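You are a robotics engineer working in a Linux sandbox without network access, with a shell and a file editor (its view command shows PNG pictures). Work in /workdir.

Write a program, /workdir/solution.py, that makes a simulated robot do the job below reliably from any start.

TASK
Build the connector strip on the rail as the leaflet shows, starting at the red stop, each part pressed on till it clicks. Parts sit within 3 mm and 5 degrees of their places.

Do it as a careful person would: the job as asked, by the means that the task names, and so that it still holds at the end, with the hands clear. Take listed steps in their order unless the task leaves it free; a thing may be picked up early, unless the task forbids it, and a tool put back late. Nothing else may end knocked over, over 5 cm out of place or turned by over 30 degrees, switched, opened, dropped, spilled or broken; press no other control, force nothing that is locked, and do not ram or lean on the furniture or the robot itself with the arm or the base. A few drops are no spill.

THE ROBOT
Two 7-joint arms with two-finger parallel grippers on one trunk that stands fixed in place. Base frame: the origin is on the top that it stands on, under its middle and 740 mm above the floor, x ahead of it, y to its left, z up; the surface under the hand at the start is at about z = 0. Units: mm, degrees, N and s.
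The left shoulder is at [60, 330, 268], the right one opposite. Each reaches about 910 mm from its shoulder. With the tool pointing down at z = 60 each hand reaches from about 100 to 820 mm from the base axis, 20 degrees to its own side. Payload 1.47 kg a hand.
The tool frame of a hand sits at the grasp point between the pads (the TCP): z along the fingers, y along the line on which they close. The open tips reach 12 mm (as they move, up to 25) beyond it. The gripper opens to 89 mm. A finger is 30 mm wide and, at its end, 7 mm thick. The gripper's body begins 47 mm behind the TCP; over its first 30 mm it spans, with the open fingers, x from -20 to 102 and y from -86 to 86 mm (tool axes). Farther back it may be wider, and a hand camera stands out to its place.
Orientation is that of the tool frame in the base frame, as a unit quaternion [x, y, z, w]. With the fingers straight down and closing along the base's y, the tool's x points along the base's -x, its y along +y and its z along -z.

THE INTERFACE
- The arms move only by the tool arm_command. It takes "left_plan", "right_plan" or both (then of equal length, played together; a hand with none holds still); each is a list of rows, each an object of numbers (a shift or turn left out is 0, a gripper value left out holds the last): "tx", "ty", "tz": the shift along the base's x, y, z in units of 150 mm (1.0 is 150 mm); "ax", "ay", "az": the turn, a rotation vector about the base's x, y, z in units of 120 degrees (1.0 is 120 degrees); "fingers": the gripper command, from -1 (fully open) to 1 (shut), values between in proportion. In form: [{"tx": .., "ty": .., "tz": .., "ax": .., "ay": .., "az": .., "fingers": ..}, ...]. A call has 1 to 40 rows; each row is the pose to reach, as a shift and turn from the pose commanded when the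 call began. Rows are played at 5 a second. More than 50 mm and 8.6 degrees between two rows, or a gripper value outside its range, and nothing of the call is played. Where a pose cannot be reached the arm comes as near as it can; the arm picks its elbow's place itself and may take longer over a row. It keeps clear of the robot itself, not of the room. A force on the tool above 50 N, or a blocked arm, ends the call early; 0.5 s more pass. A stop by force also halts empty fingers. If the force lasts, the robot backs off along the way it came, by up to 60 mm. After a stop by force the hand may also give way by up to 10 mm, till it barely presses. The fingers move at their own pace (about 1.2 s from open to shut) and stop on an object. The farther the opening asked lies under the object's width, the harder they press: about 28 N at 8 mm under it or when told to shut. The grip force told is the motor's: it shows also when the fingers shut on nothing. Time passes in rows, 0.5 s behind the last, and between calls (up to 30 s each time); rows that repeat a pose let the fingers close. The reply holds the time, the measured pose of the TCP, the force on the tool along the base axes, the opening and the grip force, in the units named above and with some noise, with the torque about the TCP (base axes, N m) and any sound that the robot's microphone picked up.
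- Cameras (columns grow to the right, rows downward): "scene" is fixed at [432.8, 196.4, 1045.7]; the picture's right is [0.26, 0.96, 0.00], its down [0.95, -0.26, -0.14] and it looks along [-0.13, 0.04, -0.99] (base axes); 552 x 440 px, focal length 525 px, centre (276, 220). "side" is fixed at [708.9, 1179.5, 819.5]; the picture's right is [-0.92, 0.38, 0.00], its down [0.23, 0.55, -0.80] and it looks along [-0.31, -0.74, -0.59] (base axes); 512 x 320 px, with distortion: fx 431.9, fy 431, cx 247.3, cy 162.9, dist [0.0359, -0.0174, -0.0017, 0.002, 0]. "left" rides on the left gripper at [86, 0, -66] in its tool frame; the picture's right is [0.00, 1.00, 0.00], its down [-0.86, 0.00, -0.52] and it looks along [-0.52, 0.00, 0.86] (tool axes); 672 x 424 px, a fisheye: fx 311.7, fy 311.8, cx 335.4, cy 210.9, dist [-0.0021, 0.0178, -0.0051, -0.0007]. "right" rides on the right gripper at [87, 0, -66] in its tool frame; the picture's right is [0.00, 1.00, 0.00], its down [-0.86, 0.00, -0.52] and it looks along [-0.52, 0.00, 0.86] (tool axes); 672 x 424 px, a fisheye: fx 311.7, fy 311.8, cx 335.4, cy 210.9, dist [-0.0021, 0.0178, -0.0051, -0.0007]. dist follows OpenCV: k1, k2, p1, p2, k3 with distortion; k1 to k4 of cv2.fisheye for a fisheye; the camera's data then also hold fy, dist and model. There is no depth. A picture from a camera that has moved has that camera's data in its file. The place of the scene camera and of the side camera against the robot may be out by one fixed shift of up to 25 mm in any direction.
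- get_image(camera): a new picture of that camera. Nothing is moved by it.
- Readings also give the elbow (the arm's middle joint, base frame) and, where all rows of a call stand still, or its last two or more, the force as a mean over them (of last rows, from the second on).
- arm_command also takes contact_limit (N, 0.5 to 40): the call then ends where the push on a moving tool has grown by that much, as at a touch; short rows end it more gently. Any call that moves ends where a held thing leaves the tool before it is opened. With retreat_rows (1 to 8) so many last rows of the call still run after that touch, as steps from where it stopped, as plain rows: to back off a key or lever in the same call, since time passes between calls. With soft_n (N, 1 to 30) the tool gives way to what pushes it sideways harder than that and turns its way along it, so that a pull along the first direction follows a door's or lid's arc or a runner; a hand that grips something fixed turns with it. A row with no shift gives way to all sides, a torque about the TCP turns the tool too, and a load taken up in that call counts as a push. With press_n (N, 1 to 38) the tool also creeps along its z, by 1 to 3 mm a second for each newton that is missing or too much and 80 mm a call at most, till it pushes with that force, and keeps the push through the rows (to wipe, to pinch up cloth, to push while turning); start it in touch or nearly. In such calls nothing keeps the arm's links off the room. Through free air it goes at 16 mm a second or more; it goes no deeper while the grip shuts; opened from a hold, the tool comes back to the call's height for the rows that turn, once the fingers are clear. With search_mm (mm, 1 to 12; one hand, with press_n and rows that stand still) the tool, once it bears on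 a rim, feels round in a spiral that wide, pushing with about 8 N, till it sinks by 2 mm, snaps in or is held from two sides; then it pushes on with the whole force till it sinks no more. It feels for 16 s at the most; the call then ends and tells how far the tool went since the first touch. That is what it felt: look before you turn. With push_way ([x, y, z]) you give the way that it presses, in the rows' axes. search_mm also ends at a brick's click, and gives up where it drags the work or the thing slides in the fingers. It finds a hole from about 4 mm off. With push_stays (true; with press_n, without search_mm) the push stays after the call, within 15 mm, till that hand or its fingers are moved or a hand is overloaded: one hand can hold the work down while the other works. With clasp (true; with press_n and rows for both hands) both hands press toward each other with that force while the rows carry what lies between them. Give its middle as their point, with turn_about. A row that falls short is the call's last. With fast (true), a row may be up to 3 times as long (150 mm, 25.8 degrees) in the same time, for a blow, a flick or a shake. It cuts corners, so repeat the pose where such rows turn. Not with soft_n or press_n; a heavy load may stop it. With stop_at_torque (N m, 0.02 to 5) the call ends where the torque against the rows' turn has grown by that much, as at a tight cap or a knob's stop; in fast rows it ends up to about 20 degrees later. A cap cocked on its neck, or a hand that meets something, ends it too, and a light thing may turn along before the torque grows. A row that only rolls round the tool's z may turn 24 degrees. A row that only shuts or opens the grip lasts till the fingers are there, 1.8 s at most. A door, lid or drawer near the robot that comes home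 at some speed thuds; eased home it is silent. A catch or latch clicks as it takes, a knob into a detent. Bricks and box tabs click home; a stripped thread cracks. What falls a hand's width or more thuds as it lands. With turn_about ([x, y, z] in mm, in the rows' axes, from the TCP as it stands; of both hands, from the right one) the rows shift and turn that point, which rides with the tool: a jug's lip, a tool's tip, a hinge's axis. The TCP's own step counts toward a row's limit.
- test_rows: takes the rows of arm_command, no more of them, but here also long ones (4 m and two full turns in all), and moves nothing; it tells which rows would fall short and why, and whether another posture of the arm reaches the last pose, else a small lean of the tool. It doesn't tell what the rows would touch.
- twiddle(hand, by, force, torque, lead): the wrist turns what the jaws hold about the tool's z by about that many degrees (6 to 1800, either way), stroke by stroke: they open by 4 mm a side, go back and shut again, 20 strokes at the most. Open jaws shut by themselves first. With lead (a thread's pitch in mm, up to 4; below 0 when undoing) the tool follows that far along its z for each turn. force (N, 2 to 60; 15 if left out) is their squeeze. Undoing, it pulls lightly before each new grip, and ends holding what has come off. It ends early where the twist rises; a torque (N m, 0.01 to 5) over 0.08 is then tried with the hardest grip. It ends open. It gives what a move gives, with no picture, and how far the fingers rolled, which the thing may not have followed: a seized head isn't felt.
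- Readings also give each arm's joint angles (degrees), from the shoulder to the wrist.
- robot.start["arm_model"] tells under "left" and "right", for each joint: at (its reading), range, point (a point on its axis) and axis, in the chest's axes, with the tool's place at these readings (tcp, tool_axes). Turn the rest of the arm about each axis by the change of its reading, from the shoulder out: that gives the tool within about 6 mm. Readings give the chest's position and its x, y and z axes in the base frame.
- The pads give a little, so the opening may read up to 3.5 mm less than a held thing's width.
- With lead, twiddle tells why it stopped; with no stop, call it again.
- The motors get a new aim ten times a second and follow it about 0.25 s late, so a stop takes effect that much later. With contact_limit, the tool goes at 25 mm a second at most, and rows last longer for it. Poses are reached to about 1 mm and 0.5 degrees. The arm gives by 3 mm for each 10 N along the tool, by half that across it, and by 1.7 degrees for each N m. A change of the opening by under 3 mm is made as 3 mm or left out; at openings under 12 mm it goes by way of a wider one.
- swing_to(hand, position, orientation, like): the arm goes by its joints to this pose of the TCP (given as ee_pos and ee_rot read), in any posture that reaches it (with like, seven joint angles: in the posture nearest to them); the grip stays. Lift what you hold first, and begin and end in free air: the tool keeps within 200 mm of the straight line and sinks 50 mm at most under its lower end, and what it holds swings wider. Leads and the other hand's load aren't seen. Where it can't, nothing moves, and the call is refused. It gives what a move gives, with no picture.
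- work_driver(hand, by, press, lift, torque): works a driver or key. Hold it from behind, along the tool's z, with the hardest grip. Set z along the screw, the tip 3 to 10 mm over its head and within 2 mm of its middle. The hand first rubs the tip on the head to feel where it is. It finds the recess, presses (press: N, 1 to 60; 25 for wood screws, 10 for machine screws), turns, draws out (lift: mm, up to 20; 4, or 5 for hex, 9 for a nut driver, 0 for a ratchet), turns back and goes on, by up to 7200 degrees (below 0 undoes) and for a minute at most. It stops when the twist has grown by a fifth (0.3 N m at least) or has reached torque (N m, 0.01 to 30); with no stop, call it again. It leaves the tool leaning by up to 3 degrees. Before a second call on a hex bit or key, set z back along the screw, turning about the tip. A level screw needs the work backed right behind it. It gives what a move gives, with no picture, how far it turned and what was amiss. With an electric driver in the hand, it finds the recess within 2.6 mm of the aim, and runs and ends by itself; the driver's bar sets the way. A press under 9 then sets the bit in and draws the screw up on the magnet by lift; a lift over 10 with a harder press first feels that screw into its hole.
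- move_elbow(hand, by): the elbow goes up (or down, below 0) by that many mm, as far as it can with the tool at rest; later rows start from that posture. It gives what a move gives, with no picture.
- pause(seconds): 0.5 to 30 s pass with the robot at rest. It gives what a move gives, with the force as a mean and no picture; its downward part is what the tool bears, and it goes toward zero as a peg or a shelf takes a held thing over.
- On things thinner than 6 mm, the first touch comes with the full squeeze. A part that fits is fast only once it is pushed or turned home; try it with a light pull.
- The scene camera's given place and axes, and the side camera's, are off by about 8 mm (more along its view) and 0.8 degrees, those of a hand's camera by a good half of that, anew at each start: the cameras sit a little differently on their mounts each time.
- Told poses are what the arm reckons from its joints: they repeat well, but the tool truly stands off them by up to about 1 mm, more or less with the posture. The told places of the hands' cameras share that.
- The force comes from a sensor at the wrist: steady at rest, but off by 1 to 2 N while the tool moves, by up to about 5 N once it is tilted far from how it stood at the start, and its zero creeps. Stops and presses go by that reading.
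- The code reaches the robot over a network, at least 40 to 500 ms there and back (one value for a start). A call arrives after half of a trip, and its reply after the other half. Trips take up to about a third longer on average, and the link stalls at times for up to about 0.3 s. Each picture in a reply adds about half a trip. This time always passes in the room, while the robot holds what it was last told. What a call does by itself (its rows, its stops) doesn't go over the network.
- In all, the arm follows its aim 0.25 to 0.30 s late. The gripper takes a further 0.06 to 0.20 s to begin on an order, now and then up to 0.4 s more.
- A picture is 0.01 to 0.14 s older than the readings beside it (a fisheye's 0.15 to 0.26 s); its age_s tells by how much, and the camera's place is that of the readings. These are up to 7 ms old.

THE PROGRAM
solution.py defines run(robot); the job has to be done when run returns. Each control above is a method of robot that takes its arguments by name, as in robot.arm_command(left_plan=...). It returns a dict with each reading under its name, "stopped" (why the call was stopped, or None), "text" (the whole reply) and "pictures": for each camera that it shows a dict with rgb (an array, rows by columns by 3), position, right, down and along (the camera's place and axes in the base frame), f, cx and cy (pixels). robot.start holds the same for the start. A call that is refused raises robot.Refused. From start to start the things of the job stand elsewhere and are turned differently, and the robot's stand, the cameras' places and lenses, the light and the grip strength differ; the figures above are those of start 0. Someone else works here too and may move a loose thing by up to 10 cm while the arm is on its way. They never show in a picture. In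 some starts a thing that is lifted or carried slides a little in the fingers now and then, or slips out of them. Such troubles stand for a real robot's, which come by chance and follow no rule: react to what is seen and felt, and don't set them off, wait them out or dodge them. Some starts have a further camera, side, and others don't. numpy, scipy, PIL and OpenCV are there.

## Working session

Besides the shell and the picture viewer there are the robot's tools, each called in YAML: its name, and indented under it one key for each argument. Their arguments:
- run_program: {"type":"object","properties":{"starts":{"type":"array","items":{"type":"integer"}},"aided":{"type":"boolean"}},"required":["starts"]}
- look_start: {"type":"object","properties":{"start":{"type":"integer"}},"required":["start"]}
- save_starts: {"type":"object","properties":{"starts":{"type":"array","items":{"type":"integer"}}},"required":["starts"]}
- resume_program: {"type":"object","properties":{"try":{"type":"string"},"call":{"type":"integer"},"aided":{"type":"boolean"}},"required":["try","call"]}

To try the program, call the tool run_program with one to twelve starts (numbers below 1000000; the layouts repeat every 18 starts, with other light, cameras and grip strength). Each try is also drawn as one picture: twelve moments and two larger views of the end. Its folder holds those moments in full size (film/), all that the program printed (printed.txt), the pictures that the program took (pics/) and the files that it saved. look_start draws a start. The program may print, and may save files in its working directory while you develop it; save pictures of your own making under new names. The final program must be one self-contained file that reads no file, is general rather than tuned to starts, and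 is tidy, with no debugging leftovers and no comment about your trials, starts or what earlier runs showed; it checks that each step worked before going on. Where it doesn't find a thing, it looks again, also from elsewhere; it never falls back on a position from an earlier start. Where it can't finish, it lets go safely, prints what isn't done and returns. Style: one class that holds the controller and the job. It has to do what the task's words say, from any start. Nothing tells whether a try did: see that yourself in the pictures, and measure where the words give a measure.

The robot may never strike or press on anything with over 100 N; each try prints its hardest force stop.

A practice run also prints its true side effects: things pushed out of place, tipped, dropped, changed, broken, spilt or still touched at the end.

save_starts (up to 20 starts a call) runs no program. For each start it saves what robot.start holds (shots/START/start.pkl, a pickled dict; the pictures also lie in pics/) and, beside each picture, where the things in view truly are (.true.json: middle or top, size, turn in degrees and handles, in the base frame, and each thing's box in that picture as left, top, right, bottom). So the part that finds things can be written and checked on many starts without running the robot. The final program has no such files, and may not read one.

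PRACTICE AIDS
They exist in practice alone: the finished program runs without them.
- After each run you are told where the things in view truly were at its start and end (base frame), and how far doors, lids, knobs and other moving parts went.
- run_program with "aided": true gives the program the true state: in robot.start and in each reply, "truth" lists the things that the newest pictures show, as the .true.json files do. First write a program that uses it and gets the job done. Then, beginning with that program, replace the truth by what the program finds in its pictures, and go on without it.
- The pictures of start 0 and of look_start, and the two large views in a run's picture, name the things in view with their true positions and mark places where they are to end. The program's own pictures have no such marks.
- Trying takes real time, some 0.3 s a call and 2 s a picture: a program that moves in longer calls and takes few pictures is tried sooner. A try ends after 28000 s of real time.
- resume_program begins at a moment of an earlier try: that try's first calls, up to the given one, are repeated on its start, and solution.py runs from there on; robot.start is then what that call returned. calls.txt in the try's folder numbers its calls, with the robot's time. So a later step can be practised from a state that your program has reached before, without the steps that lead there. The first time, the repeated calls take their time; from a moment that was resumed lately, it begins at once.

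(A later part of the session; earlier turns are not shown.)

View /workdir/tmp/a.png

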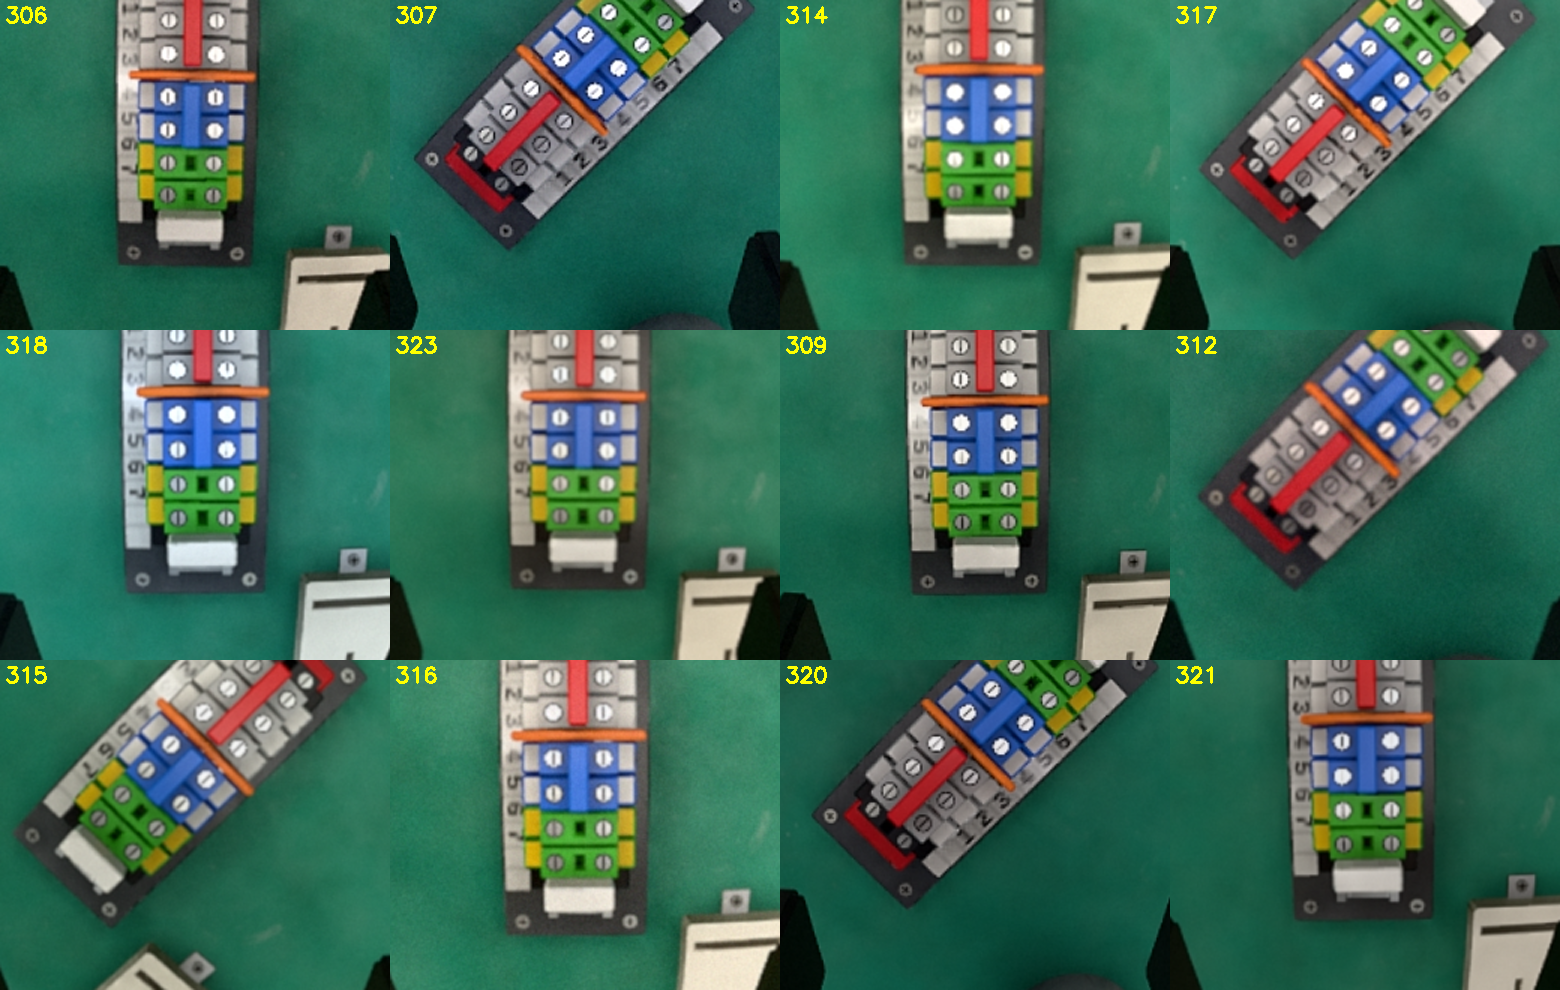

